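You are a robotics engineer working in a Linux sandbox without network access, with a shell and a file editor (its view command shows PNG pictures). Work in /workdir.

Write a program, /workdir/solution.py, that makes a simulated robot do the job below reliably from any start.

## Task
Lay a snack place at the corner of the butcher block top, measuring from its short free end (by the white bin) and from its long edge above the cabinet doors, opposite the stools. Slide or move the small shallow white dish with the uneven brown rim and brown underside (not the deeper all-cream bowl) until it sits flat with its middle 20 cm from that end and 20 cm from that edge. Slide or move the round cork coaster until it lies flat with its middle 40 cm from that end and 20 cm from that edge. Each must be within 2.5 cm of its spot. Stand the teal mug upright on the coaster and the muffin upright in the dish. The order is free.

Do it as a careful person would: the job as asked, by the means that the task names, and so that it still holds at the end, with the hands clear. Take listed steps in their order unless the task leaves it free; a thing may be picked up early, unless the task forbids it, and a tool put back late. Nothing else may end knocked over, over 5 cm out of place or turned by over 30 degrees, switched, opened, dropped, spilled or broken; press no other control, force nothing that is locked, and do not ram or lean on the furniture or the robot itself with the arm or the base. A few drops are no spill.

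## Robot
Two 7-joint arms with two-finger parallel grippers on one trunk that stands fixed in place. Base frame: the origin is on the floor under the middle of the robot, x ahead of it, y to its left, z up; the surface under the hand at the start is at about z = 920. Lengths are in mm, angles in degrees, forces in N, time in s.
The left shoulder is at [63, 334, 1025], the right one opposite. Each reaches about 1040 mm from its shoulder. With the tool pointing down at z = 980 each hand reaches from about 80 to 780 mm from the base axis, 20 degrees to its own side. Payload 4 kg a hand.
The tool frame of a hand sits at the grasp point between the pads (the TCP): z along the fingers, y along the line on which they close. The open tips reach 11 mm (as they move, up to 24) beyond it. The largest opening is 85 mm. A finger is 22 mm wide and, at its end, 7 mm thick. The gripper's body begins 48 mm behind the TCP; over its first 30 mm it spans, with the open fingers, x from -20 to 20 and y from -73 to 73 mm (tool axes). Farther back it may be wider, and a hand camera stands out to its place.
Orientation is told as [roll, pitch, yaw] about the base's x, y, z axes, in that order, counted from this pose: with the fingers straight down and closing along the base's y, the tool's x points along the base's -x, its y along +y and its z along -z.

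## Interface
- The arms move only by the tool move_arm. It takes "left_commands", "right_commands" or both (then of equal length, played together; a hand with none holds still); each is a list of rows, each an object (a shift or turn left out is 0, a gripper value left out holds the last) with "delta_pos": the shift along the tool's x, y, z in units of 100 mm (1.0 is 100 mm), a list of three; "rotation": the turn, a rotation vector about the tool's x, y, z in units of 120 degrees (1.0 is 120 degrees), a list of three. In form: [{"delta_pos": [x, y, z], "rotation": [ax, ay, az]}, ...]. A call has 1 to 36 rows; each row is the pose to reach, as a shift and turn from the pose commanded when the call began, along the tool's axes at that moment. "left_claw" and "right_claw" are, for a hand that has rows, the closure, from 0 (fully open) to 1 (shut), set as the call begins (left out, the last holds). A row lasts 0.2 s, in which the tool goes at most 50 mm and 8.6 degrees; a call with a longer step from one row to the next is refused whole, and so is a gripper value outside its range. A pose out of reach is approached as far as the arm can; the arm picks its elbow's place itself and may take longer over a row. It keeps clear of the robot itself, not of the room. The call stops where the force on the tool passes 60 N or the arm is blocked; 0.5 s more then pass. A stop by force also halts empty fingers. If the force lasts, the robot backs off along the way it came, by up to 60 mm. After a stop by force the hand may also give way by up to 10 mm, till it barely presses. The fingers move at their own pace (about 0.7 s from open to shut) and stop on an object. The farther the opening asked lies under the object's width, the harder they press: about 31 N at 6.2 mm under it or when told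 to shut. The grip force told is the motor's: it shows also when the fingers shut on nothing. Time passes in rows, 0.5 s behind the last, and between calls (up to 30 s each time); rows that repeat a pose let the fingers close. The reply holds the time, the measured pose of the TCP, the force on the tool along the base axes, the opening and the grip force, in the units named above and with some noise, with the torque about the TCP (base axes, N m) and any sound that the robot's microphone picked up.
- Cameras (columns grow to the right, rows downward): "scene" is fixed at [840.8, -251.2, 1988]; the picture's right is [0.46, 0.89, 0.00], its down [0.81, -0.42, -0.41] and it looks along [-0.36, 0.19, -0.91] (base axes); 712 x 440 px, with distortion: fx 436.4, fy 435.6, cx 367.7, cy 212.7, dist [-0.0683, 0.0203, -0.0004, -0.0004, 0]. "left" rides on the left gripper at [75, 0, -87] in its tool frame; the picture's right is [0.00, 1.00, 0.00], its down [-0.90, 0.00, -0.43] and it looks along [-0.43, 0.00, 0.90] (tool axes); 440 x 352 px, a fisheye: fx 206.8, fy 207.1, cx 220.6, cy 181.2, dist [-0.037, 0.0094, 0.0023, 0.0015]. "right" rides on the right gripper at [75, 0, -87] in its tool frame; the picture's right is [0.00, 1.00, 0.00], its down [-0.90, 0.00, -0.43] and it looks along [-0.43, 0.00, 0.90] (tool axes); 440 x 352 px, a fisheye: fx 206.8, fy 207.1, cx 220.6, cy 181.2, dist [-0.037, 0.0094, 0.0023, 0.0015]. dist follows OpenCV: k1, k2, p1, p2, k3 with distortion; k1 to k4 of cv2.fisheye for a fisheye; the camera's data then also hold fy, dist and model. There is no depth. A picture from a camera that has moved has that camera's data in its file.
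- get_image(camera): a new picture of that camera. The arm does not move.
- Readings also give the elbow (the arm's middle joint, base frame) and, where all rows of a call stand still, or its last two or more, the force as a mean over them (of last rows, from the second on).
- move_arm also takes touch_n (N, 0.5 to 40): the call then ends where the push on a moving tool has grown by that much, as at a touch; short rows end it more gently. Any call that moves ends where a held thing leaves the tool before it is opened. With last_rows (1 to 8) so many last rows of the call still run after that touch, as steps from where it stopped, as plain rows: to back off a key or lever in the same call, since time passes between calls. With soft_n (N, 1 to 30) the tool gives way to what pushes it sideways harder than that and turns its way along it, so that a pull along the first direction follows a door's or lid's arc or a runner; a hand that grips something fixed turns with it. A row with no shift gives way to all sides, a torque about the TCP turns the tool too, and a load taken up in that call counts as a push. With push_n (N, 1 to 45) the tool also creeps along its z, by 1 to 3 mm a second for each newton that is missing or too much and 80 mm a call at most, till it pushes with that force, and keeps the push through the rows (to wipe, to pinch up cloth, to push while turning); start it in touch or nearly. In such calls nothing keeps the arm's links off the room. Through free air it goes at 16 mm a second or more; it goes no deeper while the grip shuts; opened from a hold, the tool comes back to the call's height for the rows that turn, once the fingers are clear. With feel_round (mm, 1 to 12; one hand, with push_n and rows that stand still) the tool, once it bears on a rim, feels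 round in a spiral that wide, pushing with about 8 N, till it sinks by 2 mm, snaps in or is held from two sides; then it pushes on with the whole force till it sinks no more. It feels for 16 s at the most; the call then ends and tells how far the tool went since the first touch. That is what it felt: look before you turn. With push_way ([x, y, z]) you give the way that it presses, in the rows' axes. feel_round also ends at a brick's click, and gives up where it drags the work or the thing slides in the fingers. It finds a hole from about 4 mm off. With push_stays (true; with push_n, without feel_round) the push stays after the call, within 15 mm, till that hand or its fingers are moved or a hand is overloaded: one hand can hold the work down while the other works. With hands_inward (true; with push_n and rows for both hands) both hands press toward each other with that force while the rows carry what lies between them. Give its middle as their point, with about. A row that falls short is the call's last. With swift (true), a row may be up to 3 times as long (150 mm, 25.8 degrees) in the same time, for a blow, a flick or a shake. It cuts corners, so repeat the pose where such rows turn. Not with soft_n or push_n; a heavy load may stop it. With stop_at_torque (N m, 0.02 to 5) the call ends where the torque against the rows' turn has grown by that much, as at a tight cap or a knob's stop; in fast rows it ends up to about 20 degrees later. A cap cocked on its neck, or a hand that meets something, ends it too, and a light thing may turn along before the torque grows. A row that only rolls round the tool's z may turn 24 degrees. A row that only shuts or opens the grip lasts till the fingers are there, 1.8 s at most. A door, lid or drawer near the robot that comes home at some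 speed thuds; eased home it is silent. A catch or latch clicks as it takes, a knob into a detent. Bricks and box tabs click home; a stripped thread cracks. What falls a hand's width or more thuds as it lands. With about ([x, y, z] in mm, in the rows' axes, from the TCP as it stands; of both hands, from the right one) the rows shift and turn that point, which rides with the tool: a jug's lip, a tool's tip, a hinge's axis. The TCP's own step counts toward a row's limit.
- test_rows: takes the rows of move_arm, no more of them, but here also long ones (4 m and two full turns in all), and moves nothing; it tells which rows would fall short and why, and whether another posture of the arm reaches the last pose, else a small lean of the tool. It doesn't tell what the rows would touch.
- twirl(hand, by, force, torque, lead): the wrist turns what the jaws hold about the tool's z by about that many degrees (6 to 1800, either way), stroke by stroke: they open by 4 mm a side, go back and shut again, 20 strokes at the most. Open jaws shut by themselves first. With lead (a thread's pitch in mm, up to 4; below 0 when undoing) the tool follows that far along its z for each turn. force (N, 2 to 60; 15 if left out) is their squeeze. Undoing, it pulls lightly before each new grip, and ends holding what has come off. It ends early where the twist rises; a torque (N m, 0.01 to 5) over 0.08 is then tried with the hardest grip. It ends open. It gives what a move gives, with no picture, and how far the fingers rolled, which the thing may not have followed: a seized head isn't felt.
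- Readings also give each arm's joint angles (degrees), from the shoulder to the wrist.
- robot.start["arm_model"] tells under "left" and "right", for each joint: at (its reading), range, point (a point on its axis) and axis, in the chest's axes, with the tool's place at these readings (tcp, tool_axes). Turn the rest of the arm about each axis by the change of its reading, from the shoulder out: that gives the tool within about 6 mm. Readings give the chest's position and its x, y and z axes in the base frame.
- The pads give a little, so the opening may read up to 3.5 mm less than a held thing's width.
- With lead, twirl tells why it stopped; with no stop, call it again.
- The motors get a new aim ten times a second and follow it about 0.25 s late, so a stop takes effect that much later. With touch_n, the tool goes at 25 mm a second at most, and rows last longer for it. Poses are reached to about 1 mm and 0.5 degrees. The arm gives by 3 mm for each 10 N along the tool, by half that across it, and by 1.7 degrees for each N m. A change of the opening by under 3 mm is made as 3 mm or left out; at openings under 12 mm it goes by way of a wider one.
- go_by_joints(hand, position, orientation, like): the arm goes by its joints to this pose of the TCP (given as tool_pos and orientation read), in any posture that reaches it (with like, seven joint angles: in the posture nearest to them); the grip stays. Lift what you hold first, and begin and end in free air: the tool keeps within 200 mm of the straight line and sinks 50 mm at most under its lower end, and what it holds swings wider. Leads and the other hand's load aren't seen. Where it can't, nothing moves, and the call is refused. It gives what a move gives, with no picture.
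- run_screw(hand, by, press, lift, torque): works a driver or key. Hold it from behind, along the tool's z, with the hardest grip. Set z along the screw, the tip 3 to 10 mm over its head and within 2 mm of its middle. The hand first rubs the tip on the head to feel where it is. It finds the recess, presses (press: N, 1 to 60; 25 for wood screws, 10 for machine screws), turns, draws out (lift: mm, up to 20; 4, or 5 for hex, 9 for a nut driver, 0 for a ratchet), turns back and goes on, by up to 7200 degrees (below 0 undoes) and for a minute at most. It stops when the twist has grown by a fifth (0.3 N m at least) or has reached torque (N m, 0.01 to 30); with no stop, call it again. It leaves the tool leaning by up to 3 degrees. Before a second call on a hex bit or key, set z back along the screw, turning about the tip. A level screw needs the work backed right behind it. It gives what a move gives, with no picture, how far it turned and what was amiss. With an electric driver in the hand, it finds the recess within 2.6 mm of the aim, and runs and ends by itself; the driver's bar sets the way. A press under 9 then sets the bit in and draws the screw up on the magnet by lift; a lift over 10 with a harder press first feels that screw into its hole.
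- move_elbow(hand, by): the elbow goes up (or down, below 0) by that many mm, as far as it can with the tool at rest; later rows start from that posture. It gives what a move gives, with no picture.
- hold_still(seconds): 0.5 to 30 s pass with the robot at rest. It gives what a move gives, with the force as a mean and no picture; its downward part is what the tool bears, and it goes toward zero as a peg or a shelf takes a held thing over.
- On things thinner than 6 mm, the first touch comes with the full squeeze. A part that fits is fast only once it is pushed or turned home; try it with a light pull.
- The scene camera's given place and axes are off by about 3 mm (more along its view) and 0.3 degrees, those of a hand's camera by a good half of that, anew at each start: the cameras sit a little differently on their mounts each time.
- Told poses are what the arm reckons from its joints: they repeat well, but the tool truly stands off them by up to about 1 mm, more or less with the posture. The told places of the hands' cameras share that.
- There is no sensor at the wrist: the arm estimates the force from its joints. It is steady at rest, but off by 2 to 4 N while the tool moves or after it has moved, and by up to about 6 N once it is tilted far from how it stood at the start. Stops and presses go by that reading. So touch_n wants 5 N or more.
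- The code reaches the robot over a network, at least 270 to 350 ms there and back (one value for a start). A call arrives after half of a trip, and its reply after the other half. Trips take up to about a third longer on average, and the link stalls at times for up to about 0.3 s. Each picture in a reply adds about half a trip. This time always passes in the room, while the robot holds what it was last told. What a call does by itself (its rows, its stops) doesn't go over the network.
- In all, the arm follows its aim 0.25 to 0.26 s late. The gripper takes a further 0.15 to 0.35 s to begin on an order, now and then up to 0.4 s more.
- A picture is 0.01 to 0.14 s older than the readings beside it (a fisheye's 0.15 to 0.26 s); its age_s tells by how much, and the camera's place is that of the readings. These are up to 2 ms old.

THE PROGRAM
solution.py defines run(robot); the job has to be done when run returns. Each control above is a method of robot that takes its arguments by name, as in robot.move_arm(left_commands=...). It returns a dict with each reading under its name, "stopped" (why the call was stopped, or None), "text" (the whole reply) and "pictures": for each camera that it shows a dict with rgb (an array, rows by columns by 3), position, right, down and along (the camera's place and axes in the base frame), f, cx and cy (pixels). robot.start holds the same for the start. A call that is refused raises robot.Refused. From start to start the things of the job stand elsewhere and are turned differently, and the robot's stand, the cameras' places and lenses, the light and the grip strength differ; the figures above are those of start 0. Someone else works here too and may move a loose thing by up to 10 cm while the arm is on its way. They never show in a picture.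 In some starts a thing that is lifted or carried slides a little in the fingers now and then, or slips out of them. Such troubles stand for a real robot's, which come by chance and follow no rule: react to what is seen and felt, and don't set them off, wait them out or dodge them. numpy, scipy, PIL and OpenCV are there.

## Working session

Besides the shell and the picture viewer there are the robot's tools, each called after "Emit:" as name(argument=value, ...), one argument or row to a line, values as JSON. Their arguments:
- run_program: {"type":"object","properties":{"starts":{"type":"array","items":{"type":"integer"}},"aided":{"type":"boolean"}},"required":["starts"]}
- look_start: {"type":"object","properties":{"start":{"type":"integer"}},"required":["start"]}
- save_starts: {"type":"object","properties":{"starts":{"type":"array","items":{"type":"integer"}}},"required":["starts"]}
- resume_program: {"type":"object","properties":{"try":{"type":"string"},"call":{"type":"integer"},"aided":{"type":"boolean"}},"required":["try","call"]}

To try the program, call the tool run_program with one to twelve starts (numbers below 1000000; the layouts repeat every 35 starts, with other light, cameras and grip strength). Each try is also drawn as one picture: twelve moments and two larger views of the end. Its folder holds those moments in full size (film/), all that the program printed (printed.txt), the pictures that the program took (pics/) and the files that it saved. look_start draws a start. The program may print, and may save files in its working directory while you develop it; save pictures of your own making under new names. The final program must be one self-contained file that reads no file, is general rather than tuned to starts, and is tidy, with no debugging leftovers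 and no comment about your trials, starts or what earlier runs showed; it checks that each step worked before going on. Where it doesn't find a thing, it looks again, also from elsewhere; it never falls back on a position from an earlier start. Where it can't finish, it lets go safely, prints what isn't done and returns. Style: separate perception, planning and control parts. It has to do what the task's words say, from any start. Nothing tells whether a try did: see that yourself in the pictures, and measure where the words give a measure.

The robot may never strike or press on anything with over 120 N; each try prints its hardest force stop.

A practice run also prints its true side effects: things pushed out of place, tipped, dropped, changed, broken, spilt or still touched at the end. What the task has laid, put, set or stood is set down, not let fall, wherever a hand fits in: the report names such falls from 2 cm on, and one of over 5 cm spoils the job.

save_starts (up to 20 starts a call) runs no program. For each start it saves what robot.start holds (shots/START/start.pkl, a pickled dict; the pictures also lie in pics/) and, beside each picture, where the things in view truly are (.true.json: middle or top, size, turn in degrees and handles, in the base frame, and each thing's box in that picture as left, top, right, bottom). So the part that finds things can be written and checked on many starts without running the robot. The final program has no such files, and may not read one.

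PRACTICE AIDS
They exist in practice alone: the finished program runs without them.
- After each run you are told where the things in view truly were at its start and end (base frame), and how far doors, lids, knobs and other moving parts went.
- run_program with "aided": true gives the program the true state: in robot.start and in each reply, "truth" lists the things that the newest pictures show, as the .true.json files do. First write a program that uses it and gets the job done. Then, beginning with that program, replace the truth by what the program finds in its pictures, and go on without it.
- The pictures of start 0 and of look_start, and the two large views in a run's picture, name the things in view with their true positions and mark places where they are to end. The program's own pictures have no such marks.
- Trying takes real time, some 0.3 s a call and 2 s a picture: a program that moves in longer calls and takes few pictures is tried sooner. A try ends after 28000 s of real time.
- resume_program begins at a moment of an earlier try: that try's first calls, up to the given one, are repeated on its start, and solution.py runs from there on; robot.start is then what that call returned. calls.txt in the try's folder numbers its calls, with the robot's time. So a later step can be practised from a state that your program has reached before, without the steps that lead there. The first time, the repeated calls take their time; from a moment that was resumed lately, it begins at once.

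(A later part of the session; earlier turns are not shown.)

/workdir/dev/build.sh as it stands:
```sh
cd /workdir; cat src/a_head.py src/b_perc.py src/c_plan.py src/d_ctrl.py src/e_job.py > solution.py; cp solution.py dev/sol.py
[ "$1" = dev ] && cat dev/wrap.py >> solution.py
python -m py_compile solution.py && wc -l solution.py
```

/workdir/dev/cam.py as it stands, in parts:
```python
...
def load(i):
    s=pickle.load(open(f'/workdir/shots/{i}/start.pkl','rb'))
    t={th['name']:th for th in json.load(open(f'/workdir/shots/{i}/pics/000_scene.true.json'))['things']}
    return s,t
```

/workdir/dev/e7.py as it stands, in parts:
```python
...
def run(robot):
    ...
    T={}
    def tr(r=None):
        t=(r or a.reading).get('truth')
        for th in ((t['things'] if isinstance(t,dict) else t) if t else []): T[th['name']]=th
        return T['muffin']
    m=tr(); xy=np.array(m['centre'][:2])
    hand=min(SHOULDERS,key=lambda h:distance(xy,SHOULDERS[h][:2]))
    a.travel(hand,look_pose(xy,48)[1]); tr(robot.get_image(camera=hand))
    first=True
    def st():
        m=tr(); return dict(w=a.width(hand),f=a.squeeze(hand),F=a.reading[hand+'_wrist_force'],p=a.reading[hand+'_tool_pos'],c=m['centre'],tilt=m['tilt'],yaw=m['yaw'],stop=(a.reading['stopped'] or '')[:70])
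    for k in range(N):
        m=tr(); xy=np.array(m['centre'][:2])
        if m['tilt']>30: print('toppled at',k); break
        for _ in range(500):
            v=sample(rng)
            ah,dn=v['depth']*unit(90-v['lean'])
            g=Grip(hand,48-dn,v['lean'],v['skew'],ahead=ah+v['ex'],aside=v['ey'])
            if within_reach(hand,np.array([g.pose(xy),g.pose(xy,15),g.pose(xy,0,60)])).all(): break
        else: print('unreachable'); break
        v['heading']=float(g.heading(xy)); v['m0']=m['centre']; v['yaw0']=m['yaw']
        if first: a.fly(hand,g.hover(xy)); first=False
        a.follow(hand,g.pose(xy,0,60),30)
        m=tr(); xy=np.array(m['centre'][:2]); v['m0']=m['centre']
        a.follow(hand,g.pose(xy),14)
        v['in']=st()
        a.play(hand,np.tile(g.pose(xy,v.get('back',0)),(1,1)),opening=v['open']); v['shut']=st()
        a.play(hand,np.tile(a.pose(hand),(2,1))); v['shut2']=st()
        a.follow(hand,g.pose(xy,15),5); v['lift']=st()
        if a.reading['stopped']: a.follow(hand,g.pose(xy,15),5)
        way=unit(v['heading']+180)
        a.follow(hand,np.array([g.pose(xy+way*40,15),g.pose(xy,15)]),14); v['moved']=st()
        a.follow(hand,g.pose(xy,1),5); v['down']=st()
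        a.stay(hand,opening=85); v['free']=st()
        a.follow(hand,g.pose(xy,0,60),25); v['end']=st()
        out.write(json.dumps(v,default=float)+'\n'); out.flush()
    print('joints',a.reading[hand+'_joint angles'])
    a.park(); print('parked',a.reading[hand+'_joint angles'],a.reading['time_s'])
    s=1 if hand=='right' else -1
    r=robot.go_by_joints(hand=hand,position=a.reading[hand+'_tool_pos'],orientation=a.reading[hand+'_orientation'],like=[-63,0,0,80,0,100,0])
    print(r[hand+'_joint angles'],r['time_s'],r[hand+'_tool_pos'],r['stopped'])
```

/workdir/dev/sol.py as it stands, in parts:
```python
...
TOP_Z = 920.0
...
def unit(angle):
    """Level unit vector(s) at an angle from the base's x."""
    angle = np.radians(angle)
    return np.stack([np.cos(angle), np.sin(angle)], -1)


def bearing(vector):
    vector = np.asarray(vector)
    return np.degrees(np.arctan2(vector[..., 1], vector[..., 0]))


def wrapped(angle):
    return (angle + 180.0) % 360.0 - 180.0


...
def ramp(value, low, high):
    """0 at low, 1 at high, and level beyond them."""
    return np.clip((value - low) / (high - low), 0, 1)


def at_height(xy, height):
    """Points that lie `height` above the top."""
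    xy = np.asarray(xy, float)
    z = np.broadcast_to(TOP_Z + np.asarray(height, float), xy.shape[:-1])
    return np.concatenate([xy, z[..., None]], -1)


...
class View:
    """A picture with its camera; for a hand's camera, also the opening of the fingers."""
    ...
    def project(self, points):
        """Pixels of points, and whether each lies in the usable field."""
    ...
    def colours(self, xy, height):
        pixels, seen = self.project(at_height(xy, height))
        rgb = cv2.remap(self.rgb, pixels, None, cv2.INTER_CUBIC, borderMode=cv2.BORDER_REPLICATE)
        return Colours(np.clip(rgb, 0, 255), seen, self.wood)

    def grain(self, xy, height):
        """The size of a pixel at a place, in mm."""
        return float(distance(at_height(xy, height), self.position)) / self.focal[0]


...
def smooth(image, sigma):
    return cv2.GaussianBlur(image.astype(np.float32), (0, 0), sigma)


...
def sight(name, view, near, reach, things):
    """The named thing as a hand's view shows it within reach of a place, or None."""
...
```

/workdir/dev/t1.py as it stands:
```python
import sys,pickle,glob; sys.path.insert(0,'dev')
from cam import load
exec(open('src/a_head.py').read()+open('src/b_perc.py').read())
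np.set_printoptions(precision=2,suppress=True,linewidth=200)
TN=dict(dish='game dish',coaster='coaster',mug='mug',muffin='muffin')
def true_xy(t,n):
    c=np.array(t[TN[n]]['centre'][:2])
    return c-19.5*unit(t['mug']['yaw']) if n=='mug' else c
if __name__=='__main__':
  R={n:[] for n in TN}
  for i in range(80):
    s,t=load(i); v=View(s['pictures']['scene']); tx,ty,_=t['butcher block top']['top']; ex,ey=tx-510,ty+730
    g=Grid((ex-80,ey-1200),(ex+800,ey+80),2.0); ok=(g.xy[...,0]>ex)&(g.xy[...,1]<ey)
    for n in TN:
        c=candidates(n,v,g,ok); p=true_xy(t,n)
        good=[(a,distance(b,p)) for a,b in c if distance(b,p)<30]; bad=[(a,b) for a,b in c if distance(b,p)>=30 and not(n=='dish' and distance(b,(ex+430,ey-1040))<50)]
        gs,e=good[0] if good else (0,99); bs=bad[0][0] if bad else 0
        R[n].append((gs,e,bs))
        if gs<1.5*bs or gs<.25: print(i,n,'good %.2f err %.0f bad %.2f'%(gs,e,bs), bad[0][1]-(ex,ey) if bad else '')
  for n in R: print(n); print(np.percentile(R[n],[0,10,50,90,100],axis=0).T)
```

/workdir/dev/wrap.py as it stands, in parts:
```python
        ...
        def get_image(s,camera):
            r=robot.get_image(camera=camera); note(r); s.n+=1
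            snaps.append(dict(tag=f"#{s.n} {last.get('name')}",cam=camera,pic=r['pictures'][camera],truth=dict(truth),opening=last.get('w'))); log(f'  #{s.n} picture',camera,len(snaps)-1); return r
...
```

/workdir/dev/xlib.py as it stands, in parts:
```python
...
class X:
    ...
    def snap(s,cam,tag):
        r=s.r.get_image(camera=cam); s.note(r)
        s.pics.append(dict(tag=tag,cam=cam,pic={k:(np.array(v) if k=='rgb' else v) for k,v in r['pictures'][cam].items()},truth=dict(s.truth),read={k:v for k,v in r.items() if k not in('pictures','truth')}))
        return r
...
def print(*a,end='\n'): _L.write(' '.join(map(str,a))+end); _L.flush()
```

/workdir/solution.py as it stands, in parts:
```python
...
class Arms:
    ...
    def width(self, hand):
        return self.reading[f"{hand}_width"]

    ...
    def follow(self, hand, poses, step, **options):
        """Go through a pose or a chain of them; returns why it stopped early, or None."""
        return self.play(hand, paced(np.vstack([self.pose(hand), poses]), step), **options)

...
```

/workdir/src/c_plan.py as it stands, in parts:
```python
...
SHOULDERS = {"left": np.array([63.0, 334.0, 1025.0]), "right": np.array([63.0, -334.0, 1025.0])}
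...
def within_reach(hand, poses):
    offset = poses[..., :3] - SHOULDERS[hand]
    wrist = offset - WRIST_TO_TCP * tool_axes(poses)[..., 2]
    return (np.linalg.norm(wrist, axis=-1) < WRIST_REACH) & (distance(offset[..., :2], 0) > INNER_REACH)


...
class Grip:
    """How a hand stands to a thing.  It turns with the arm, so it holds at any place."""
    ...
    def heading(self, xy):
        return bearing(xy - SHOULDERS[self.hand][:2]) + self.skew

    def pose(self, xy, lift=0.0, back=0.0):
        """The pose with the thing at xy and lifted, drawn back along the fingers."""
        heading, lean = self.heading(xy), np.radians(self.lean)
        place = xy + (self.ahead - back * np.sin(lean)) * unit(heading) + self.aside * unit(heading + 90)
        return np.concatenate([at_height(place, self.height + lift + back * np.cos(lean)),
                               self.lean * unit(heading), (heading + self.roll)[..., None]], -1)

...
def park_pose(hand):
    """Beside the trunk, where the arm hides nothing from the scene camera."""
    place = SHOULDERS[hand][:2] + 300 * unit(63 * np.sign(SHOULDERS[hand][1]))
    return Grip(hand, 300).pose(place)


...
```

```bash
cd /workdir && for f in dev/e2.py dev/e3.py dev/e5.py; do echo "== $f"; cat $f | cut -c1-220 | head -45; done; for r in 005_start0 005_start1 005_start2; do echo == $r; head -c 1500 runs/$r/printed.txt; done
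```

```text
== dev/e2.py
def run(robot):
    x=X(robot)
    T=lambda n:np.array(x.truth[n]['centre'],float)
    def U(a): return np.array([np.cos(np.radians(a)),np.sin(np.radians(a)),0])
    def show(tag,*ns):
        x.snap('scene',tag)
        for n in ns: print('   ',tag,x.truth[n])
    try:
        x.go('left',mk('left',[200,600,1220],0,180))
        x.go('right',mk('right',[200,-600,1220],0,180))
        for c in [.04,.08,.12,.16,.2,.3,.4,.5,.6,.7,.8,.9,1,0]:
            print(c,end=' '); x.go('right',x.cmd['right'],claw=c)
        show('s')
        tx,ty,_=x.truth['butcher block top']['top']; gd=np.array([tx-310,ty+530,0]); gc=gd-[0,200,0]
        # dish
        h='left'; di=T('game dish'); a=az(h,di)
        p=di-U(a)*62; p[2]=962-2
        g=mk(h,p,22,90,a); ax=Rm(g)[:,2]
        up=g.copy(); up[:3]-=ax*70
        hi=up.copy(); hi[2]=1150
        x.go(h,hi,claw=.55); x.go(h,up); x.snap(h,'dish pre'); x.go(h,g,step=10,touch_n=8); x.go(h,g,claw=1); x.snap(h,'dish grip'); show('gripped','game dish')
        e=g.copy(); e[:2]+=gd[:2]-di[:2]
        x.go(h,e,step=20); x.snap(h,'dish end'); show('slid','game dish'); x.go(h,e,claw=.55); e[:3]-=ax*70; x.go(h,e); e[2]=1200; x.go(h,e)
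        x.go('left',mk('left',[200,600,1220],0,180),claw=0); show('done','game dish')
        # muffin
        h='right'; mf=T('muffin'); p=mf.copy(); p[2]=966
        g=mk(h,p,35,180); ax=Rm(g)[:,2]; up=g.copy(); up[:3]-=ax*80; hi=up.copy(); hi[2]=1150
        x.go(h,hi); x.go(h,up); x.snap(h,'mf pre'); x.go(h,g,step=10,touch_n=6); x.snap(h,'mf at')
        for c in np.arange(.04,.5,.04):
            print(c,end=' '); r=x.go(h,g,claw=float(c),hold=2)
            if r[h+'_finger_force']>2.5: break
        x.snap(h,'mf grip'); l=g.copy(); l[2]+=15; x.go(h,l,step=8,hold=3); x.snap(h,'mf lift'); show('lift','muffin')
        l[2]+=45; x.go(h,l,step=15)
        di=T('game dish'); e=mk(h,[di[0],di[1],l[2]],35,180); x.go(h,e,step=25); x.snap(h,'mf over'); show('over','muffin')
        for dz in (25,16,12,9,6):
            e[2]=966+dz; x.go(h,e,step=8,hold=3); show(f'dz{dz}','muffin')
        x.snap(h,'mf down'); x.go(h,e,claw=0); e[:3]-=Rm(e)[:,2]*80; x.go(h,e,step=15); x.snap(h,'mf left'); show('left','muffin','game dish'); e[2]=1150; x.go(h,e)
        # coaster
        co=T('coaster'); g=mk(h,[co[0],co[1],1100]); x.go(h,g,claw=.6); g[2]=965; x.go(h,g); g[2]=935; x.go(h,g,step=3,touch_n=6); x.snap(h,'co touch')
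        g=x.cmd[h].copy(); x.go(h,g,hold=6,push_n=10)
        g=x.cmd[h]=pose_of(h,x.last); g=g.copy(); g[:2]+=(gc-co)[:2]/2; x.go(h,g,step=15,push_n=10); x.snap(h,'co mid'); show('mid','coaster')
        g=x.cmd[h]=pose_of(h,x.last); g=g.copy(); g[:2]+=(gc-co)[:2]/2; x.go(h,g,step=15); x.snap(h,'co end'); g[2]=1150; x.go(h,g); show('end','coaster')
        # mug
        m=T('mug'); yw=x.truth['mug']['yaw']; m=m-U(yw)*19.5; a=az(h,m)
        p=m+U(a-90)*37; p[2]=1005; g=mk(h,p,0,180); g[5]=a+180; up=g.copy(); up[2]=1150
== dev/e3.py
PLAN={774:('step',0),814:('step',1),806:('step',2),875:('direct',70),631:('direct',68),782:('direct',66),883:('direct',64),816:('step',1),734:('step',0),783:('direct',67)}
def run(robot):
    x=X(robot)
    T=lambda n:np.array(x.truth[n]['centre'],float)
    def show(tag,*ns):
        x.snap('scene',tag)
        for n in ns: print('   ',tag,x.truth[n])
    try:
        mode,val=PLAN[int(T('muffin')[0])]; print('MODE',mode,val)
        x.go('left',mk('left',[200,600,1220],0,180))
        x.go('right',mk('right',[200,-600,1220],0,180))
        show('s','muffin')
        h='right'; mf=T('muffin'); p=mf.copy(); p[2]=966
        lean=next(l for l in range(20,60,2) if reach(h,mk(h,p+[0,0,40],l))<718)
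        g=mk(h,p,lean,180); ax=Rm(g)[:,2]; up=g.copy(); up[:3]-=ax*80; hi=up.copy(); hi[:3]-=ax*100
        x.go(h,hi); x.snap(h,'mf hi'); x.go(h,up); x.snap(h,'mf pre'); show('pre','muffin')
        p=T('muffin'); g[:2]=p[:2]; up=g.copy(); up[:3]-=ax*80; x.go(h,up)
        x.go(h,g,step=15); x.snap(h,'mf at')
        def close(w):
            print('CLOSE',w,end=' '); r=x.go(h,g,claw=float(1-w/85)); out=[(r[h+'_width'],r[h+'_finger_force'])]
            for k in range(3): r=robot.hold_still(seconds=.5); out.append((r[h+'_width'],r[h+'_finger_force']))
            print('   SERIES',w,out); return out[-1][1]
        if mode=='direct': close(val)
        else:
            w=81.5
            while w>55:
                w-=3.2
                if close(w)>.4: break
            for k in range(val): w-=3.2; close(w)
        x.snap(h,'mf grip'); l=g.copy(); l[2]+=12; x.go(h,l,step=6,hold=3); show('lift','muffin')
        m=l.copy(); m[0]-=10; x.go(h,m); x.go(h,l); x.snap(h,'mf lift'); show('moved','muffin')
        x.go(h,g,step=4); x.go(h,g,claw=0); x.go(h,up,step=20); x.snap(h,'mf left'); show('left','muffin')
    finally: x.save()
== dev/e5.py
def run(robot):
    x=X(robot)
    T=lambda n:np.array(x.truth[n]['centre'],float)
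    def look(h,p,tag,d=170):
        for l in range(16,60,2):
            g=mk(h,p,l); g[:3]-=Rm(g)[:,2]*d
            if reach(h,g)<720: break
        a=x.cmd[h].copy()
        if a[2]<1100: a[2]=1100; x.go(h,a)
        x.go(h,g,step=48,rstep=8); x.snap(h,tag)
    try:
        x.go('left',mk('left',[200,600,1220],0,180),rstep=8)
        x.go('right',mk('right',[200,-600,1220],0,180),rstep=8)
        x.snap('scene','park')
        tx,ty,_=x.truth['butcher block top']['top']; ex,ey=tx-510,ty+730
        look('left',[ex+130,ey-150,920],'corner',260)
        look('left',T('game dish'),'dish'); look('left',T('game dish'),'dish',100)
        x.go('left',mk('left',[400,334,1220],0,180)); x.go('left',mk('left',[200,600,1220],0,180))
        m=T('mug')-U(x.truth['mug']['yaw'])*19.5; m[2]=1015
        look('right',m,'mug',140)
        look('right',[ex+430,ey-1040,960],'bowl')
        look('right',T('coaster'),'coaster')
        look('right',T('muffin'),'muffin'); look('right',T('muffin')+[0,0,8],'muffin',80)
    finally: x.save()
== 005_start0
MODE step 0
t=7.9 left at [ 200.   600.6 1219.8   -0.3    0.   242.8] err [ 0.   0.6 -0.2 -0.3  0.   0.1] F [1.1, 0.3, 0.2] w 85.3 0.1
t=15.8 right at [ 199.4 -600.8 1220.2    0.1    0.2  117.2] err [-0.6 -0.8  0.2  0.1  0.2 -0. ] F [0.5, 1.3, 0.2] w 85.3 0.1
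    s {'name': 'muffin', 'centre': [774.0, -134.0, 957.0], 'size': [75.0, 75.0, 75.0], 'yaw': 104.0, 'tilt': 0, 'foot_top_z': [920.0, 995.0]}
t=20.7 right at [ 714.9 -150.3 1135.1    5.5  -18.9  195.5] err [ 0.2  0.4 -0.   0.   0.3 -0.2] F [-0.3, -1.1, 1.2] w 85.3 0.1
t=22.8 right at [ 747.4 -141.  1040.8    5.6  -19.1  195.5] err [-0.3  0.4 -0.4  0.2  0.1 -0.3] F [0.8, 0.4, 0.5] w 85.3 0.1
    pre {'name': 'muffin', 'centre': [774.0, -134.0, 957.0], 'size': [75.0, 75.0, 75.0], 'yaw': 104.0, 'tilt': 0, 'foot_top_z': [920.0, 995.0]}
t=24.8 right at [ 747.4 -141.1 1041.     5.6  -19.1  195.5] err [-0.3  0.3 -0.2  0.2  0.1 -0.3] F [0.8, 0.6, 0.9] w 85.3 0.0
t=26.8 right at [ 774.  -133.5  966.5    5.6  -19.2  195.5] err [ 0.   0.5  0.5  0.2  0.1 -0.3] F [-1.0, 1.0, 2.4] w 85.3 0.1
CLOSE 78.3 t=28.7 right at [ 773.9 -133.7  965.6    5.6  -19.1  195.5] err [-0.1  0.3 -0.4  0.2  0.1 -0.3] F [-1.0, 0.9, 1.6] w 78.3 0.0
   SERIES 78.3 [(78.3, 0.0), (78.3, 0.1), (78.3, 0.1), (78.3, 0.1)]
CLOSE 75.1 t=34.2 right at [ 773.9 -133.7  965.6    5.6  -19.1  195.5] err [-0.1  0.3 -0.4  0.2  0.1 -0.3] F [-0.9, 0.9, 1.5] w 75.3 0.1
   SERIES 75.1 [(75.3, 0.1), (75.3, 0.0), (75.3, 0.0), (75.3, 0.1)]
CLOSE 71.89999999999999 t=39.6 right at [== 005_start1
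MODE step 1
t=7.7 left at [ 199.1  600.2 1219.9   -0.3   -0.1  243.1] err [-0.9  0.2 -0.1 -0.3 -0.1  0.4] F [2.1, 0.3, -1.4] w 85.1 0.0
t=15.5 right at [ 199.6 -600.  1220.2   -0.1    0.2  116.8] err [-0.4  0.   0.2 -0.1  0.2 -0.5] F [0.9, 1.3, -0.8] w 85.1 0.0
    s {'name': 'muffin', 'centre': [814.0, -309.0, 957.0], 'size': [75.0, 75.0, 75.0], 'yaw': 100.0, 'tilt': 0, 'foot_top_z': [920.0, 995.0]}
t=20.1 right at [ 752.6 -311.8 1134.9    0.7  -19.7  181.7] err [ 0.1 -0.8 -0.2  0.   0.3 -0.2] F [-0.2, 0.3, 0.2] w 85.1 0.2
t=22.1 right at [ 786.3 -310.6 1040.9    0.7  -20.1  181.8] err [-0.4 -0.7 -0.3  0.1 -0.1 -0.1] F [0.9, -0.6, -0.3] w 85.1 0.0
    pre {'name': 'muffin', 'centre': [814.0, -309.0, 957.0], 'size': [75.0, 75.0, 75.0], 'yaw': 100.0, 'tilt': 0, 'foot_top_z': [920.0, 995.0]}
t=24.0 right at [ 786.2 -310.7 1041.1    0.7  -20.1  181.8] err [-0.5 -0.8 -0.1  0.1 -0.1 -0.1] F [0.6, -0.5, 0.0] w 85.1 0.0
t=26.1 right at [ 814.1 -310.3  965.3    0.7  -20.1  181.8] err [ 0.1 -1.3 -0.7  0.1 -0.1 -0.1] F [1.1, -1.0, 2.1] w 85.1 0.0
CLOSE 78.3 t=28.0 right at [ 814.1 -309.7  965.9    0.7  -20.1  181.8] err [ 0.1 -0.7 -0.1  0.1 -0.1 -0.1] F [1.4, -0.6, 2.1] w 78.3 0.1
   SERIES 78.3 [(78.3, 0.1), (78.3, 0.0), (78.3, 0.0), (78.3, 0.1)]
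CLOSE 75.1 t=33.5 right at [ 814.1 -309.5  966.     0.7  -20.1  181.8] err [ 0.1 -0.5  0.   0.1 -0.1 -0.1] F [1.5, -0.4, 1.9] w 75.2 0.0
   SERIES 75.1 [(75.2, 0.0), (75.2, 0.1), (75.2, 0.0), (75.2, 0.1)]
CLOSE 71.89999999999999 t=39.0 right == 005_start2
MODE step 2
t=7.8 left at [ 199.9  600.1 1220.3    0.1    0.2  242.9] err [-0.1  0.1  0.3  0.1  0.2  0.2] F [0.3, -0.2, 0.1] w 85.3 0.1
t=15.6 right at [ 200.2 -600.4 1220.6    0.    -0.1  117. ] err [ 0.2 -0.4  0.6  0.  -0.1 -0.3] F [1.3, 1.0, -0.1] w 85.3 0.1
    s {'name': 'muffin', 'centre': [806.0, 4.0, 957.0], 'size': [75.0, 75.0, 75.0], 'yaw': -156.0, 'tilt': 0, 'foot_top_z': [920.0, 995.0]}
t=21.6 right at [ 729.4  -31.9 1125.2   11.6  -25.2  204.5] err [ 0.3 -0.9  0.3 -0.   0.3  0.1] F [-0.7, 3.0, -0.8] w 85.3 0.0
t=24.3 right at [ 772.   -11.4 1036.9   11.6  -25.3  204.5] err [0.2 0.2 0.3 0.  0.2 0.1] F [-1.5, 1.9, -0.5] w 85.3 0.1
    pre {'name': 'muffin', 'centre': [806.0, 4.0, 957.0], 'size': [75.0, 75.0, 75.0], 'yaw': -156.0, 'tilt': 0, 'foot_top_z': [920.0, 995.0]}
t=26.4 right at [ 772.1  -11.4 1036.7   11.7  -25.2  204.6] err [0.3 0.2 0.1 0.1 0.3 0.2] F [-1.9, 1.8, -0.2] w 85.3 0.1
t=28.4 right at [806.2   3.9 965.7  11.6 -25.3 204.6] err [ 0.2 -0.1 -0.3 -0.   0.2  0.1] F [-0.5, 2.0, 1.5] w 85.3 0.1
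CLOSE 78.3 t=30.3 right at [806.    3.4 966.3  11.6 -25.4 204.6] err [ 0.  -0.6  0.3  0.   0.1  0.1] F [-0.4, 2.0, 1.4] w 78.3 0.0
   SERIES 78.3 [(78.3, 0.0), (78.3, 0.0), (78.3, 0.1), (78.3, 0.1)]
CLOSE 75.1 t=35.9 right at [806.    3.4 966.2  11.6 -25.4 204.6] err [ 0.  -0.6  0.2  0.   0.1  0.1] F [-0.4, 2.1, 1.5] w 75.1 0.0
   SERIES 75.1 [(75.1, 0.0), (75.1, 0.1), (75.1, 0.0), (75.1, 0.1)]
CLOSE 71.89999999999999 t=42.1 right at [805.8   3.7 965.6  11.7 -25.
```

```bash
cd /workdir && for r in runs/005_start* runs/006_start*; do echo "== $r $(grep -m1 MODE $r/printed.txt)"; grep SERIES $r/printed.txt | awk 'NR>2 || 1' | tail -5 | cut -c1-110; done 2>/dev/null | head -90; cat dev/e4.py | head -30 | cut -c1-200
```

```text
== runs/005_start0 MODE step 0
   SERIES 78.3 [(78.3, 0.0), (78.3, 0.1), (78.3, 0.1), (78.3, 0.1)]
   SERIES 75.1 [(75.3, 0.1), (75.3, 0.0), (75.3, 0.0), (75.3, 0.1)]
   SERIES 71.89999999999999 [(69.9, 0.1), (64.8, 6.4), (72.9, 0.2), (72.9, 0.1)]
   SERIES 68.69999999999999 [(67.5, 2.7), (68.0, 2.6), (68.0, 2.6), (68.0, 2.3)]
== runs/005_start1 MODE step 1
   SERIES 78.3 [(78.3, 0.1), (78.3, 0.0), (78.3, 0.0), (78.3, 0.1)]
   SERIES 75.1 [(75.2, 0.0), (75.2, 0.1), (75.2, 0.0), (75.2, 0.1)]
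   SERIES 71.89999999999999 [(70.7, 1.0), (70.7, 0.8), (70.7, 0.8), (70.7, 1.1)]
   SERIES 68.69999999999999 [(68.4, 1.7), (68.4, 1.4), (68.4, 1.6), (68.4, 1.5)]
== runs/005_start2 MODE step 2
   SERIES 78.3 [(78.3, 0.0), (78.3, 0.0), (78.3, 0.1), (78.3, 0.1)]
   SERIES 75.1 [(75.1, 0.0), (75.1, 0.1), (75.1, 0.0), (75.1, 0.1)]
   SERIES 71.89999999999999 [(71.6, 0.4), (71.6, 1.0), (71.6, 0.9), (71.6, 0.5)]
   SERIES 68.69999999999999 [(68.4, 2.0), (68.4, 2.2), (68.4, 1.5), (68.4, 1.5)]
   SERIES 65.49999999999999 [(66.4, 1.8), (66.4, 1.2), (66.4, 1.1), (66.4, 1.4)]
== runs/005_start3 MODE direct 70
   SERIES 70 [(71.3, 3.1), (71.3, 3.0), (71.3, 2.5), (71.3, 2.8)]
== runs/005_start4 MODE direct 68
   SERIES 68 [(69.6, 3.1), (69.1, 2.7), (69.6, 2.1), (69.6, 2.4)]
== runs/005_start5 MODE direct 66
   SERIES 66 [(66.8, 1.5), (66.8, 1.6), (66.8, 1.0), (66.8, 1.1)]
== runs/005_start6 MODE direct 64
   SERIES 64 [(66.3, 4.8), (65.5, 2.3), (65.5, 2.4), (65.5, 2.5)]
== runs/005_start7 MODE step 1
   SERIES 78.3 [(78.4, 0.1), (78.4, 0.0), (78.4, 0.2), (78.4, 0.0)]
   SERIES 75.1 [(75.3, 0.0), (75.3, 0.0), (75.3, 0.1), (75.3, 0.1)]
   SERIES 71.89999999999999 [(72.5, 0.7), (72.5, 1.0), (72.5, 1.1), (72.5, 0.2)]
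   SERIES 68.69999999999999 [(69.8, 0.2), (69.8, 0.5), (69.8, 1.1), (69.8, 1.2)]
   SERIES 65.49999999999999 [(65.7, 2.6), (65.7, 3.3), (66.0, 2.5), (66.0, 3.1)]
== runs/005_start8 MODE step 0
   SERIES 78.3 [(78.4, 0.5), (78.4, 0.3), (78.4, 0.2), (78.4, 0.5)]
== runs/005_start9 MODE direct 67
   SERIES 67 [(68.4, 3.4), (68.0, 1.9), (68.0, 2.4), (68.0, 2.3)]
== runs/006_start0 
== runs/006_start1 
== runs/006_start2 
== runs/006_start4 
== runs/006_start5 
== runs/006_start7 
== runs/006_start8 
== runs/006_start9 
PLAN={774:(62,966),814:(58,966),806:(54,966),631:(62,966),782:(58,966),816:(60,966),734:(62,958),783:(64,956)}
def run(robot):
    x=X(robot)
    T=lambda n:np.array(x.truth[n]['centre'],float)
    try:
        val,zz=PLAN[int(T('muffin')[0])]; print('MODE',val,zz)
        h='right'; mf=T('muffin'); p=mf.copy(); p[2]=zz
        def rec(tag,r):
            x.note(r); t=x.truth['muffin']; m=pose_of(h,r)
            print('REC',tag,r['time_s'],'w',r[h+'_width'],'f',r[h+'_finger_force'],'rel',(T('muffin')-m[:3]).round(0),'z',t['centre'][2],'tilt',t['tilt'],'yaw',t['yaw'],(r['stopped'] or '')[:60])
        lean=next(l for l in range(20,60,2) if reach(h,mk(h,p+[0,0,40],l))<718)
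        g=mk(h,p,lean,180); ax=Rm(g)[:,2]; up=g.copy(); up[:3]-=ax*80; hi=up.copy(); hi[:3]-=ax*100
        x.go(h,hi); x.go(h,up)
        for cyc in range(3):
            x.snap(h,'mf pre')
            g[:2]=T('muffin')[:2]; up=g.copy(); up[:3]-=ax*80; x.go(h,up)
            rec('at',x.go(h,g,step=15))
            rec('close',x.go(h,g,claw=float(1-val/85)))
            for k in range(3): rec('hold',robot.hold_still(seconds=.5))
            l=g.copy(); l[2]+=12; rec('lift',x.go(h,l,step=6)); x.snap(h,'mf lift')
            for k in range(2):
                m=l.copy(); m[1]+=20; rec('mv',x.go(h,m,step=7)); rec('mv',x.go(h,l,step=7))
            rec('down',x.go(h,g,step=4)); rec('open',x.go(h,g,claw=0)); x.go(h,up,step=20)
    finally: x.save()
```

```bash
cd /workdir && ls runs/009_start11 && cat dev/t8.py | head -40 | cut -c1-200; cat dev/xlib.py | sed -n 1,60p | grep -n -A6 "def snap" | cut -c1-220
```

```text
calls.txt
film
film.png
log.txt
pics
printed.txt
snaps.pkl
solution.py
import sys; sys.path.insert(0,'dev')
from t1 import *
TAG={'dish':'dish','dish pre':'dish','bowl':'dish','mug':'mug','mug pre':'mug','coaster':'coaster','muffin':'muffin','mf pre':'muffin','mf at':'muffin','mf left':'muffin'}
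R={}; ims=[]
for f in sorted(glob.glob('runs/0[01]*/snaps.pkl')):
    for k,s in enumerate(pickle.load(open(f,'rb'))):
        if s['tag'] not in TAG or s['cam']=='scene': continue
        n=TAG[s['tag']]; v=View(s['pic']); t=s['truth']; p=true_xy(t,n) if s['tag']!='bowl' else np.array(t['bowl']['centre'][:2])
        fl=7 if s['tag']=='mf left' else 0
        g=Grid.around(p+(7.3,-11.2),190,1.0); c=candidates(n,v,g,floor=fl)
        good=[(a,b) for a,b in c if distance(b,p)<25]; bad=[a for a,b in c if distance(b,p)>=25]
        gs,q=good[0] if good else (0,p+99); row=[gs,distance(q,p),bad[0] if bad else 0]
        if n=='mug': h=handle_bearing(v,q,0); row.append(999 if h is None else abs(wrapped(h-t['mug']['yaw'])))
        if n=='muffin':
            o=muffin_outline(v,q,fl); m=(o.max(0)+o.min(0))/2; o=muffin_outline(v,m,fl); m=(o.max(0)+o.min(0))/2
            row+=[*(m-p),*np.ptp(o,axis=0)]
            gg=Grid.around(p,55,.5); im=v.colours(gg.xy,48+fl).rgb.astype(np.uint8).copy()
            for a,b in zip(*gg.cell(o)): im[a,b]=im[a-1,b]=im[a,b-1]=(0,0,255)
            cv2.putText(im,f[5:16]+':%d'%k,(2,12),0,.4,(0,0,0)); ims.append(im)
        R.setdefault(s['tag'],[]).append(row)
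for n in R: print(n,len(R[n])); print(np.percentile(R[n],[0,10,50,90,100],axis=0).T)
ims=ims[::max(1,len(ims)//40)][:40]
cv2.imwrite('dev/s.png',np.vstack([np.hstack(ims[j:j+8]) for j in range(0,40,8)])[...,::-1])
43:    def snap(s,cam,tag):
44-        r=s.r.get_image(camera=cam); s.note(r)
45-        s.pics.append(dict(tag=tag,cam=cam,pic={k:(np.array(v) if k=='rgb' else v) for k,v in r['pictures'][cam].items()},truth=dict(s.truth),read={k:v for k,v in r.items() if k not in('pictures','truth')}))
46-        return r
47-    def save(s): pickle.dump(s.pics,open('snaps.pkl','wb'))
48-
49-def reach(h,p): return np.linalg.norm(p[:3]-Rm(p)[:,2]*309.5-SH[h])
```

```bash
cd /workdir && cat > dev/t11.py <<'EOF'
import sys,glob,pickle; sys.path.insert(0,'dev')
from sol import *
np.set_printoptions(precision=1,suppress=True,linewidth=200)
D=[]
for f in sorted(glob.glob('runs/0*/snaps.pkl')):
    for k,s in enumerate(pickle.load(open(f,'rb'))):
        if s['cam']=='scene' or 'muffin' not in s['truth']: continue
        t=s['truth']['muffin']; p=np.array(t['centre'][:2])
        if t['tilt']>2 or t['centre'][2]>958: continue
        v=View(s['pic'],85.0); d=v.position-at_height(p,48); r=np.linalg.norm(d)
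        if r>360 or r<150: continue
        th=sight('muffin',v,p,16,{})
        if th is None: continue
        obl=np.degrees(np.arccos(d[2]/r))
        D.append(dict(f=f,k=k,pic=s['pic'],yaw=t['yaw'],p=p,r=r,obl=obl,az=bearing(d),xy=th.xy,outline=th.outline))
pickle.dump(D,open('dev/mviews.pkl','wb')); print(len(D))
EOF
python dev/t11.py && cat > dev/t12.py <<'EOF'
import sys,glob,pickle; sys.path.insert(0,'dev')
from sol import *
np.set_printoptions(precision=1,suppress=True,linewidth=200)
D=pickle.load(open('dev/mviews.pkl','rb')); ims=[]; seen=set()
for d in D:
    key=(d['f'],round(d['yaw']/8),round(d['r']/40),round(d['az']/30))
    if key in seen: continue
    seen.add(key)
    a=np.arange(0,180,5.); w=np.ptp(d['outline']@unit(a).T,axis=0); z=(w*np.exp(2j*np.radians(a))).mean()
    d['e']=(d['yaw']-(np.degrees(np.angle(z))/2-90))%180; d['e2']=(d['yaw']-(a[w.argmax()]-90))%180
    print(d['f'][5:16],d['k'],'r',round(d['r']),'obl',round(d['obl']),'viewrel',round((d['az']-d['yaw'])%360),'rel',round(d['e']),round(d['e2']),'amp',round(2*abs(z),1),round(w.min(),1),round(w.max(),1))
    v=View(d['pic']); g=np.stack(np.meshgrid(np.arange(-50,50,.6),np.arange(-50,50,.6),indexing='ij'),-1)
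    pts=d['p']+g[...,:1]*unit(d['yaw'])+g[...,1:]*unit(d['yaw']+90)
    im=v.colours(pts,48).rgb.astype(np.uint8).copy()
    for q in d['outline']:
        i,j=(((q-d['p'])@np.array([unit(d['yaw']),unit(d['yaw']+90)]).T+50)/.6).astype(int); im[max(i-1,0):i+1,max(j-1,0):j+1]=(0,0,255)
    cv2.putText(im,f"{d['r']:.0f} {d['obl']:.0f} {d['e']:.0f}",(2,12),0,.4,(0,0,0)); ims.append(im)
ims=ims[::max(1,len(ims)//40)][:40]; ims+= [ims[0]*0]*(40-len(ims))
cv2.imwrite('dev/s.png',np.vstack([np.hstack(ims[j:j+10]) for j in range(0,40,10)])[...,::-1])
EOF
python dev/t12.py | sort -k6,6n | awk 'NR%2==1' | head -60
```

```text
212
005_start7/ 2 r 183 obl 0 viewrel 13 rel 140 149 amp 1.0 72.3 78.7
006_start7/ 2 r 182 obl 0 viewrel 108 rel 151 149 amp 1.6 71.7 78.4
009_start21 7 r 259 obl 0 viewrel 112 rel 149 155 amp 1.7 72.9 79.7
006_start7/ 4 r 182 obl 1 viewrel 24 rel 149 153 amp 1.6 72.2 78.7
011_start1/ 23 r 159 obl 1 viewrel 177 rel 46 52 amp 0.8 72.4 76.5
011_start5/ 29 r 314 obl 1 viewrel 132 rel 141 159 amp 1.5 72.4 78.2
011_start8/ 39 r 318 obl 1 viewrel 244 rel 133 161 amp 1.7 71.4 78.0
005_start8/ 2 r 181 obl 2 viewrel 67 rel 142 157 amp 1.1 72.4 77.9
006_start8/ 2 r 174 obl 2 viewrel 38 rel 143 147 amp 1.2 72.9 79.2
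009_start23 8 r 180 obl 2 viewrel 280 rel 144 151 amp 1.7 73.9 79.9
011_start1/ 50 r 313 obl 2 viewrel 110 rel 177 161 amp 0.8 72.3 76.5
011_start8/ 15 r 218 obl 2 viewrel 15 rel 137 152 amp 1.2 72.1 77.8
005_start8/ 9 r 182 obl 3 viewrel 46 rel 143 150 amp 1.6 72.8 78.7
011_start1/ 15 r 224 obl 3 viewrel 86 rel 134 155 amp 1.3 72.7 78.2
011_start5/ 22 r 219 obl 3 viewrel 288 rel 143 148 amp 1.5 71.7 78.3
005_start0/ 2 r 181 obl 4 viewrel 270 rel 168 169 amp 1.9 73.9 79.2
005_start1/ 2 r 182 obl 4 viewrel 262 rel 135 150 amp 1.5 73.4 80.3
005_start2/ 9 r 183 obl 4 viewrel 354 rel 124 146 amp 1.5 71.3 78.3
005_start4/ 2 r 181 obl 4 viewrel 114 rel 143 150 amp 1.1 72.5 78.4
005_start5/ 2 r 181 obl 4 viewrel 329 rel 137 153 amp 1.5 71.2 78.2
005_start9/ 2 r 182 obl 4 viewrel 134 rel 148 154 amp 1.3 72.9 79.2
006_start0/ 0 r 181 obl 4 viewrel 270 rel 167 169 amp 2.1 74.0 80.2
006_start1/ 0 r 182 obl 4 viewrel 262 rel 1 175 amp 1.2 74.4 78.7
006_start2/ 0 r 181 obl 4 viewrel 1 rel 142 149 amp 1.3 72.8 79.3
006_start4/ 0 r 182 obl 4 viewrel 119 rel 142 150 amp 1.1 72.4 78.7
006_start9/ 2 r 172 obl 4 viewrel 154 rel 149 153 amp 1.1 73.0 79.4
011_start1/ 36 r 224 obl 4 viewrel 104 rel 172 154 amp 1.8 70.5 77.5
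005_start7/ 9 r 183 obl 5 viewrel 286 rel 148 149 amp 1.3 72.7 79.7
006_start9/ 0 r 171 obl 5 viewrel 136 rel 142 154 amp 1.0 73.2 78.7
011_start0/ 16 r 159 obl 5 viewrel 273 rel 179 149 amp 1.8 73.5 79.2
011_start1/ 37 r 160 obl 5 viewrel 278 rel 174 154 amp 1.4 71.4 78.0
005_start8/ 1 r 276 obl 6 viewrel 230 rel 151 157 amp 1.0 73.4 79.0
009_start18 8 r 180 obl 6 viewrel 10 rel 146 157 amp 1.2 72.9 79.3
011_start1/ 16 r 159 obl 6 viewrel 260 rel 62 40 amp 0.9 73.3 76.2
011_start5/ 20 r 315 obl 7 viewrel 165 rel 143 163 amp 1.7 71.2 77.9
003_start0/ 7 r 209 obl 8 viewrel 90 rel 150 159 amp 1.6 73.9 79.8
009_start21 8 r 181 obl 8 viewrel 179 rel 149 150 amp 1.1 72.1 78.7
011_start8/ 55 r 216 obl 8 viewrel 305 rel 7 159 amp 0.4 70.9 76.0
005_start6/ 2 r 179 obl 9 viewrel 300 rel 145 156 amp 1.4 73.8 80.9
009_start28 8 r 181 obl 9 viewrel 298 rel 165 156 amp 2.8 68.9 79.8
011_start1/ 52 r 215 obl 9 viewrel 185 rel 177 156 amp 1.3 72.4 77.7
011_start8/ 41 r 216 obl 9 viewrel 24 rel 133 146 amp 1.7 71.0 77.8
009_start16 8 r 181 obl 10 viewrel 102 rel 2 41 amp 2.0 73.4 78.7
011_start1/ 22 r 229 obl 10 viewrel 125 rel 154 152 amp 1.5 72.2 78.7
004_start0/ 7 r 182 obl 11 viewrel 93 rel 153 154 amp 1.1 74.0 78.3
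011_start5/ 23 r 159 obl 11 viewrel 302 rel 140 148 amp 1.9 72.4 78.9
005_start2/ 1 r 276 obl 12 viewrel 1 rel 130 134 amp 2.5 72.4 80.0
011_start1/ 4 r 318 obl 13 viewrel 87 rel 150 160 amp 0.7 73.5 78.0
011_start5/ 40 r 158 obl 15 viewrel 19 rel 162 155 amp 1.2 71.7 77.9
011_start8/ 42 r 159 obl 16 viewrel 24 rel 170 151 amp 0.4 72.3 77.8
011_start5/ 32 r 159 obl 17 viewrel 339 rel 148 154 amp 1.1 72.3 78.2
005_start3/ 2 r 182 obl 18 viewrel 215 rel 165 149 amp 0.4 75.6 81.7
006_start5/ 0 r 189 obl 18 viewrel 69 rel 152 151 amp 1.0 70.7 77.3
005_start6/ 1 r 276 obl 22 viewrel 117 rel 164 151 amp 1.7 74.8 79.8
003_start0/ 6 r 153 obl 25 viewrel 127 rel 121 99 amp 1.0 72.0 76.9
005_start3/ 1 r 276 obl 26 viewrel 215 rel 106 144 amp 0.4 75.3 80.3
009_start28 6 r 260 obl 31 viewrel 213 rel 48 56 amp 2.4 71.7 80.9
009_start11 2 r 285 obl 33 viewrel 355 rel 97 93 amp 5.5 72.9 86.3
009_start32 6 r 279 obl 37 viewrel 158 rel 100 104 amp 5.6 70.9 83.2
009_start11 3 r 228 obl 40 viewrel 343 rel 113 123 amp 4.7 72.9 84.2
```

View /workdir/dev/s.png

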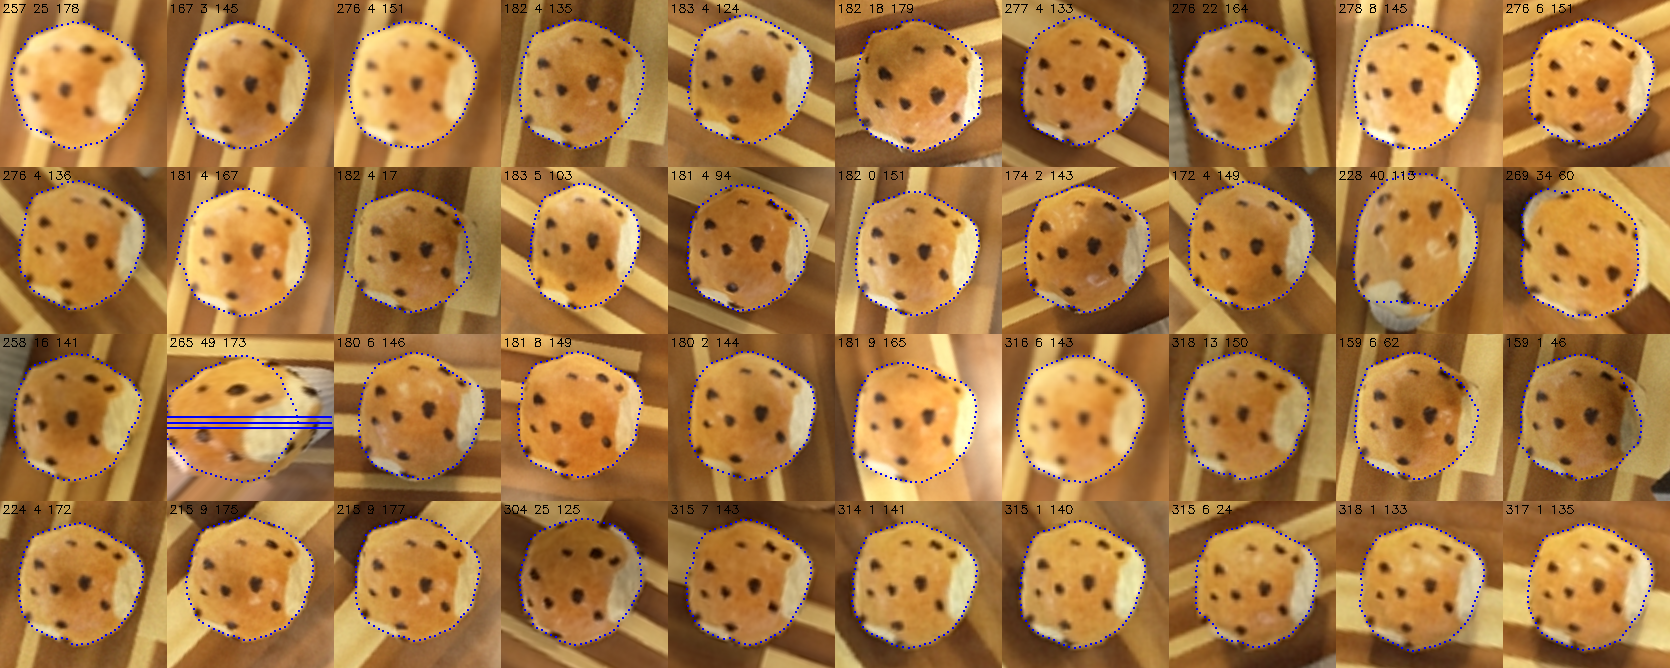

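```bash
cd /workdir && cat > dev/t13.py <<'EOF'
import sys,glob,pickle; sys.path.insert(0,'dev')
from sol import *
np.set_printoptions(precision=1,suppress=True,linewidth=200)
D=pickle.load(open('dev/mviews.pkl','rb')); seen=set(); E=[]
def pale(v,xy,floor=0):
    angles=np.arange(0.,360,5); radii=np.arange(20.,34,1)
    t=v.colours(xy+radii[None,:,None]*unit(angles)[:,None,:],floor+52)
    p=(t.blue-t.red)
    p=p-np.median(p); p=np.clip(p,0,None)*ramp(t.light-np.median(t.light),-.4,-.15)
    s=ndimage.gaussian_filter1d(p.mean(1),3,mode='wrap')
    far=np.abs(wrapped(angles-angles[s.argmax()]))>50
    return angles[s.argmax()],s.max(),s[far].max()
for d in D:
    key=(d['f'],round(d['yaw']/8),round(d['r']/40),round(d['az']/30))
    if key in seen: continue
    seen.add(key)
    a,m,m2=pale(View(d['pic']),d['xy']); e=wrapped(a-d['yaw']); E.append((e,m,m2,d['obl']))
    if abs(e-84)>12 or m2>.7*m: print(d['f'][5:16],d['k'],'r',round(d['r']),'obl',round(d['obl']),'viewrel',round((d['az']-d['yaw'])%360),'patch',round(e),round(m,2),round(m2,2))
E=np.array(E); print(len(E),np.percentile(E[:,0],[2,10,50,90,98]),np.percentile(100*E[:,1],[2,10,50,90,98]))
EOF
python dev/t13.py
```

```text
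003_start0/ 5 r 257 obl 25 viewrel 105 patch 66 0.25 0.15
003_start0/ 6 r 153 obl 25 viewrel 127 patch 66 0.34 0.19
003_start0/ 8 r 167 obl 3 viewrel 87 patch 76 0.2 0.15
003_start0/ 12 r 307 obl 41 viewrel 10 patch -44 0.26 0.23
004_start0/ 7 r 182 obl 11 viewrel 93 patch 71 0.19 0.15
005_start0/ 2 r 181 obl 4 viewrel 270 patch 76 0.17 0.16
005_start1/ 2 r 182 obl 4 viewrel 262 patch 80 0.21 0.15
005_start3/ 1 r 276 obl 26 viewrel 215 patch 66 0.34 0.21
005_start3/ 2 r 182 obl 18 viewrel 215 patch 66 0.37 0.21
005_start3/ 9 r 182 obl 18 viewrel 220 patch 70 0.37 0.21
005_start7/ 2 r 183 obl 0 viewrel 13 patch 81 0.34 0.25
005_start7/ 9 r 183 obl 5 viewrel 286 patch 81 0.3 0.23
006_start0/ 0 r 181 obl 4 viewrel 270 patch 76 0.16 0.15
006_start0/ 4 r 181 obl 4 viewrel 277 patch 78 0.16 0.15
006_start1/ 0 r 182 obl 4 viewrel 262 patch -50 0.16 0.13
006_start1/ 2 r 182 obl 4 viewrel 269 patch -36 0.19 0.14
006_start7/ 2 r 182 obl 0 viewrel 108 patch 81 0.35 0.25
009_start11 2 r 285 obl 33 viewrel 355 patch 87 0.3 0.24
009_start11 3 r 228 obl 40 viewrel 343 patch -113 0.24 0.22
009_start14 6 r 269 obl 34 viewrel 222 patch -22 0.33 0.18
009_start18 6 r 285 obl 39 viewrel 210 patch -82 0.15 0.12
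009_start23 6 r 326 obl 47 viewrel 260 patch 164 0.33 0.13
009_start28 6 r 260 obl 31 viewrel 213 patch -56 0.2 0.19
009_start28 8 r 181 obl 9 viewrel 298 patch 84 0.35 0.26
009_start32 6 r 279 obl 37 viewrel 158 patch 66 0.77 0.36
011_start0/ 16 r 159 obl 5 viewrel 273 patch -144 0.18 0.18
011_start1/ 16 r 159 obl 6 viewrel 260 patch 80 0.19 0.18
011_start1/ 23 r 159 obl 1 viewrel 177 patch 78 0.17 0.16
011_start1/ 30 r 159 obl 5 viewrel 238 patch -53 0.16 0.15
011_start1/ 37 r 160 obl 5 viewrel 278 patch 81 0.22 0.18
011_start1/ 53 r 159 obl 18 viewrel 181 patch 74 0.14 0.13
123 [-70.6  66.   80.   86.   91.7] [16.  19.6 42.5 55.8 62.6]
```

```bash
cd /workdir && cat > dev/t14.py <<'EOF'
import sys,glob,pickle; sys.path.insert(0,'dev')
from sol import *
np.set_printoptions(precision=1,suppress=True,linewidth=200)
D=pickle.load(open('dev/mviews.pkl','rb')); seen=set()
ax=np.arange(-40,40.1,1.); zs=np.arange(36,80.,1)
G=np.stack(np.meshgrid(ax,ax,zs,indexing='ij'),-1)
acc=np.zeros(G.shape[:3]); n=np.zeros(G.shape[:3])
for d in D:
    key=(d['f'],round(d['yaw']/8),round(d['r']/40),round(d['az']/30))
    if key in seen: continue
    seen.add(key)
    v=View(d['pic']); g=v.grain(d['p'],60); L=np.log(v.rgb[...,0]+8)
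    dark=np.clip(smooth(L,6/g)-smooth(L,1.2/g),0,.5)
    P=np.concatenate([d['p']+G[...,:1]*unit(d['yaw'])+G[...,1:2]*unit(d['yaw']+90),TOP_Z+G[...,2:]],-1)
    nrm=P-at_height(d['p'],35); nrm/=np.linalg.norm(nrm,axis=-1,keepdims=True); to=v.position-P; to/=np.linalg.norm(to,axis=-1,keepdims=True)
    w=ramp((nrm*to).sum(-1),.2,.5)*(1+(d['obl']/12)**2)
    px,_=v.project(P); val=ndimage.map_coordinates(dark,[px[...,1],px[...,0]],order=1)
    acc+=val*w; n+=w
m=acc/np.maximum(n,30)
pk=(m==ndimage.maximum_filter(m,(7,7,25)))&(m>.05)
for s,p in sorted(zip(m[pk],G[pk].tolist()),reverse=True)[:18]: print(round(s,3),p,round(np.linalg.norm(np.array(p)-[0,0,38]),1))
EOF
python dev/t14.py
```

```text
0.398 [-1.0, 3.0, 74.0] 36.1
0.345 [-29.0, -30.0, 36.0] 41.8
0.341 [-11.0, 28.0, 36.0] 30.1
0.321 [11.0, 13.0, 69.0] 35.4
0.312 [-30.0, 31.0, 36.0] 43.2
0.298 [22.0, -11.0, 70.0] 40.4
0.295 [-11.0, -22.0, 70.0] 40.4
0.29 [2.0, -13.0, 75.0] 39.3
0.277 [-22.0, 12.0, 66.0] 37.6
0.274 [14.0, 38.0, 36.0] 40.5
0.269 [-1.0, -17.0, 36.0] 17.1
0.268 [-31.0, 22.0, 36.0] 38.1
0.256 [23.0, -10.0, 41.0] 25.3
0.254 [-15.0, 36.0, 47.0] 40.0
0.252 [-33.0, 11.0, 44.0] 35.3
0.232 [33.0, -10.0, 57.0] 39.4
0.218 [20.0, -32.0, 55.0] 41.4
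0.208 [-40.0, -3.0, 36.0] 40.2
```

```bash
cd /workdir && python - <<'EOF'
import re
p='src/c_plan.py'; s=open(p).read()
s=s.replace("place = SHOULDERS[hand][:2] + 300 * unit(63 * np.sign(SHOULDERS[hand][1]))\n    return Grip(hand, 300).pose(place)","place = SHOULDERS[hand][:2] + 440 * unit(66 * np.sign(SHOULDERS[hand][1]))\n    return Grip(hand, 270).pose(place)")
open(p,'w').write(s)
s=open('dev/e7.py').read()
s=s.replace("            if within_reach(hand,np.array([g.pose(xy)","            if 65<(m['yaw']-g.heading(xy))%180<178 and within_reach(hand,np.array([g.pose(xy)")
s=s.replace("v['m0']=m['centre']; v['yaw0']=m['yaw']\n","v['m0']=m['centre']; v['yaw0']=m['yaw']\n        v['open']+=float(np.interp((m['yaw']-v['heading'])%180,[120,140,165,180],[0,2.5,2.5,.5]))\n")
s=s.replace("        a.follow(hand,g.pose(xy),14)\n","        snap('pre')\n        a.follow(hand,g.pose(xy),14)\n")
s=s.replace("v['moved']=st()\n","v['moved']=st(); snap('held')\n")
s=s.replace("way*40,15),g.pose(xy,15)]),14)","way*45,15),g.pose(xy,15)]),22)")
s=s.replace("    first=True\n","    first=True; snaps=[]\n    def snap(tag):\n        r=robot.get_image(camera=hand); tr(r); snaps.append(dict(tag=tag,cam=hand,pic=r['pictures'][hand],truth=dict(T),opening=a.width(hand),pose=a.pose(hand)))\n    snap('look')\n")
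s=s.replace("like=[-63,0,0,80,0,100,0])","like=[-66,18,0,60,0,100,0])\n    import pickle; pickle.dump(snaps,open('snaps.pkl','wb')); robot.get_image(camera='scene')")
open('dev/e7.py','w').write(s)
EOF
cat > dev/e7a.py <<'EOF'
SEED=1; N=14
def sample(rng):
    return dict(depth=float(rng.uniform(-16,-5)),open=float(rng.uniform(61.5,64.5)),lean=float(rng.uniform(0,55)),skew=float(rng.uniform(-70,70)),ex=float(rng.uniform(-2.5,2.5)),ey=float(rng.uniform(-2,2)))
EOF
bash dev/build.sh && cat dev/e7a.py dev/e7.py >> solution.py; python -m py_compile solution.py
```

```text
1108 solution.py
```

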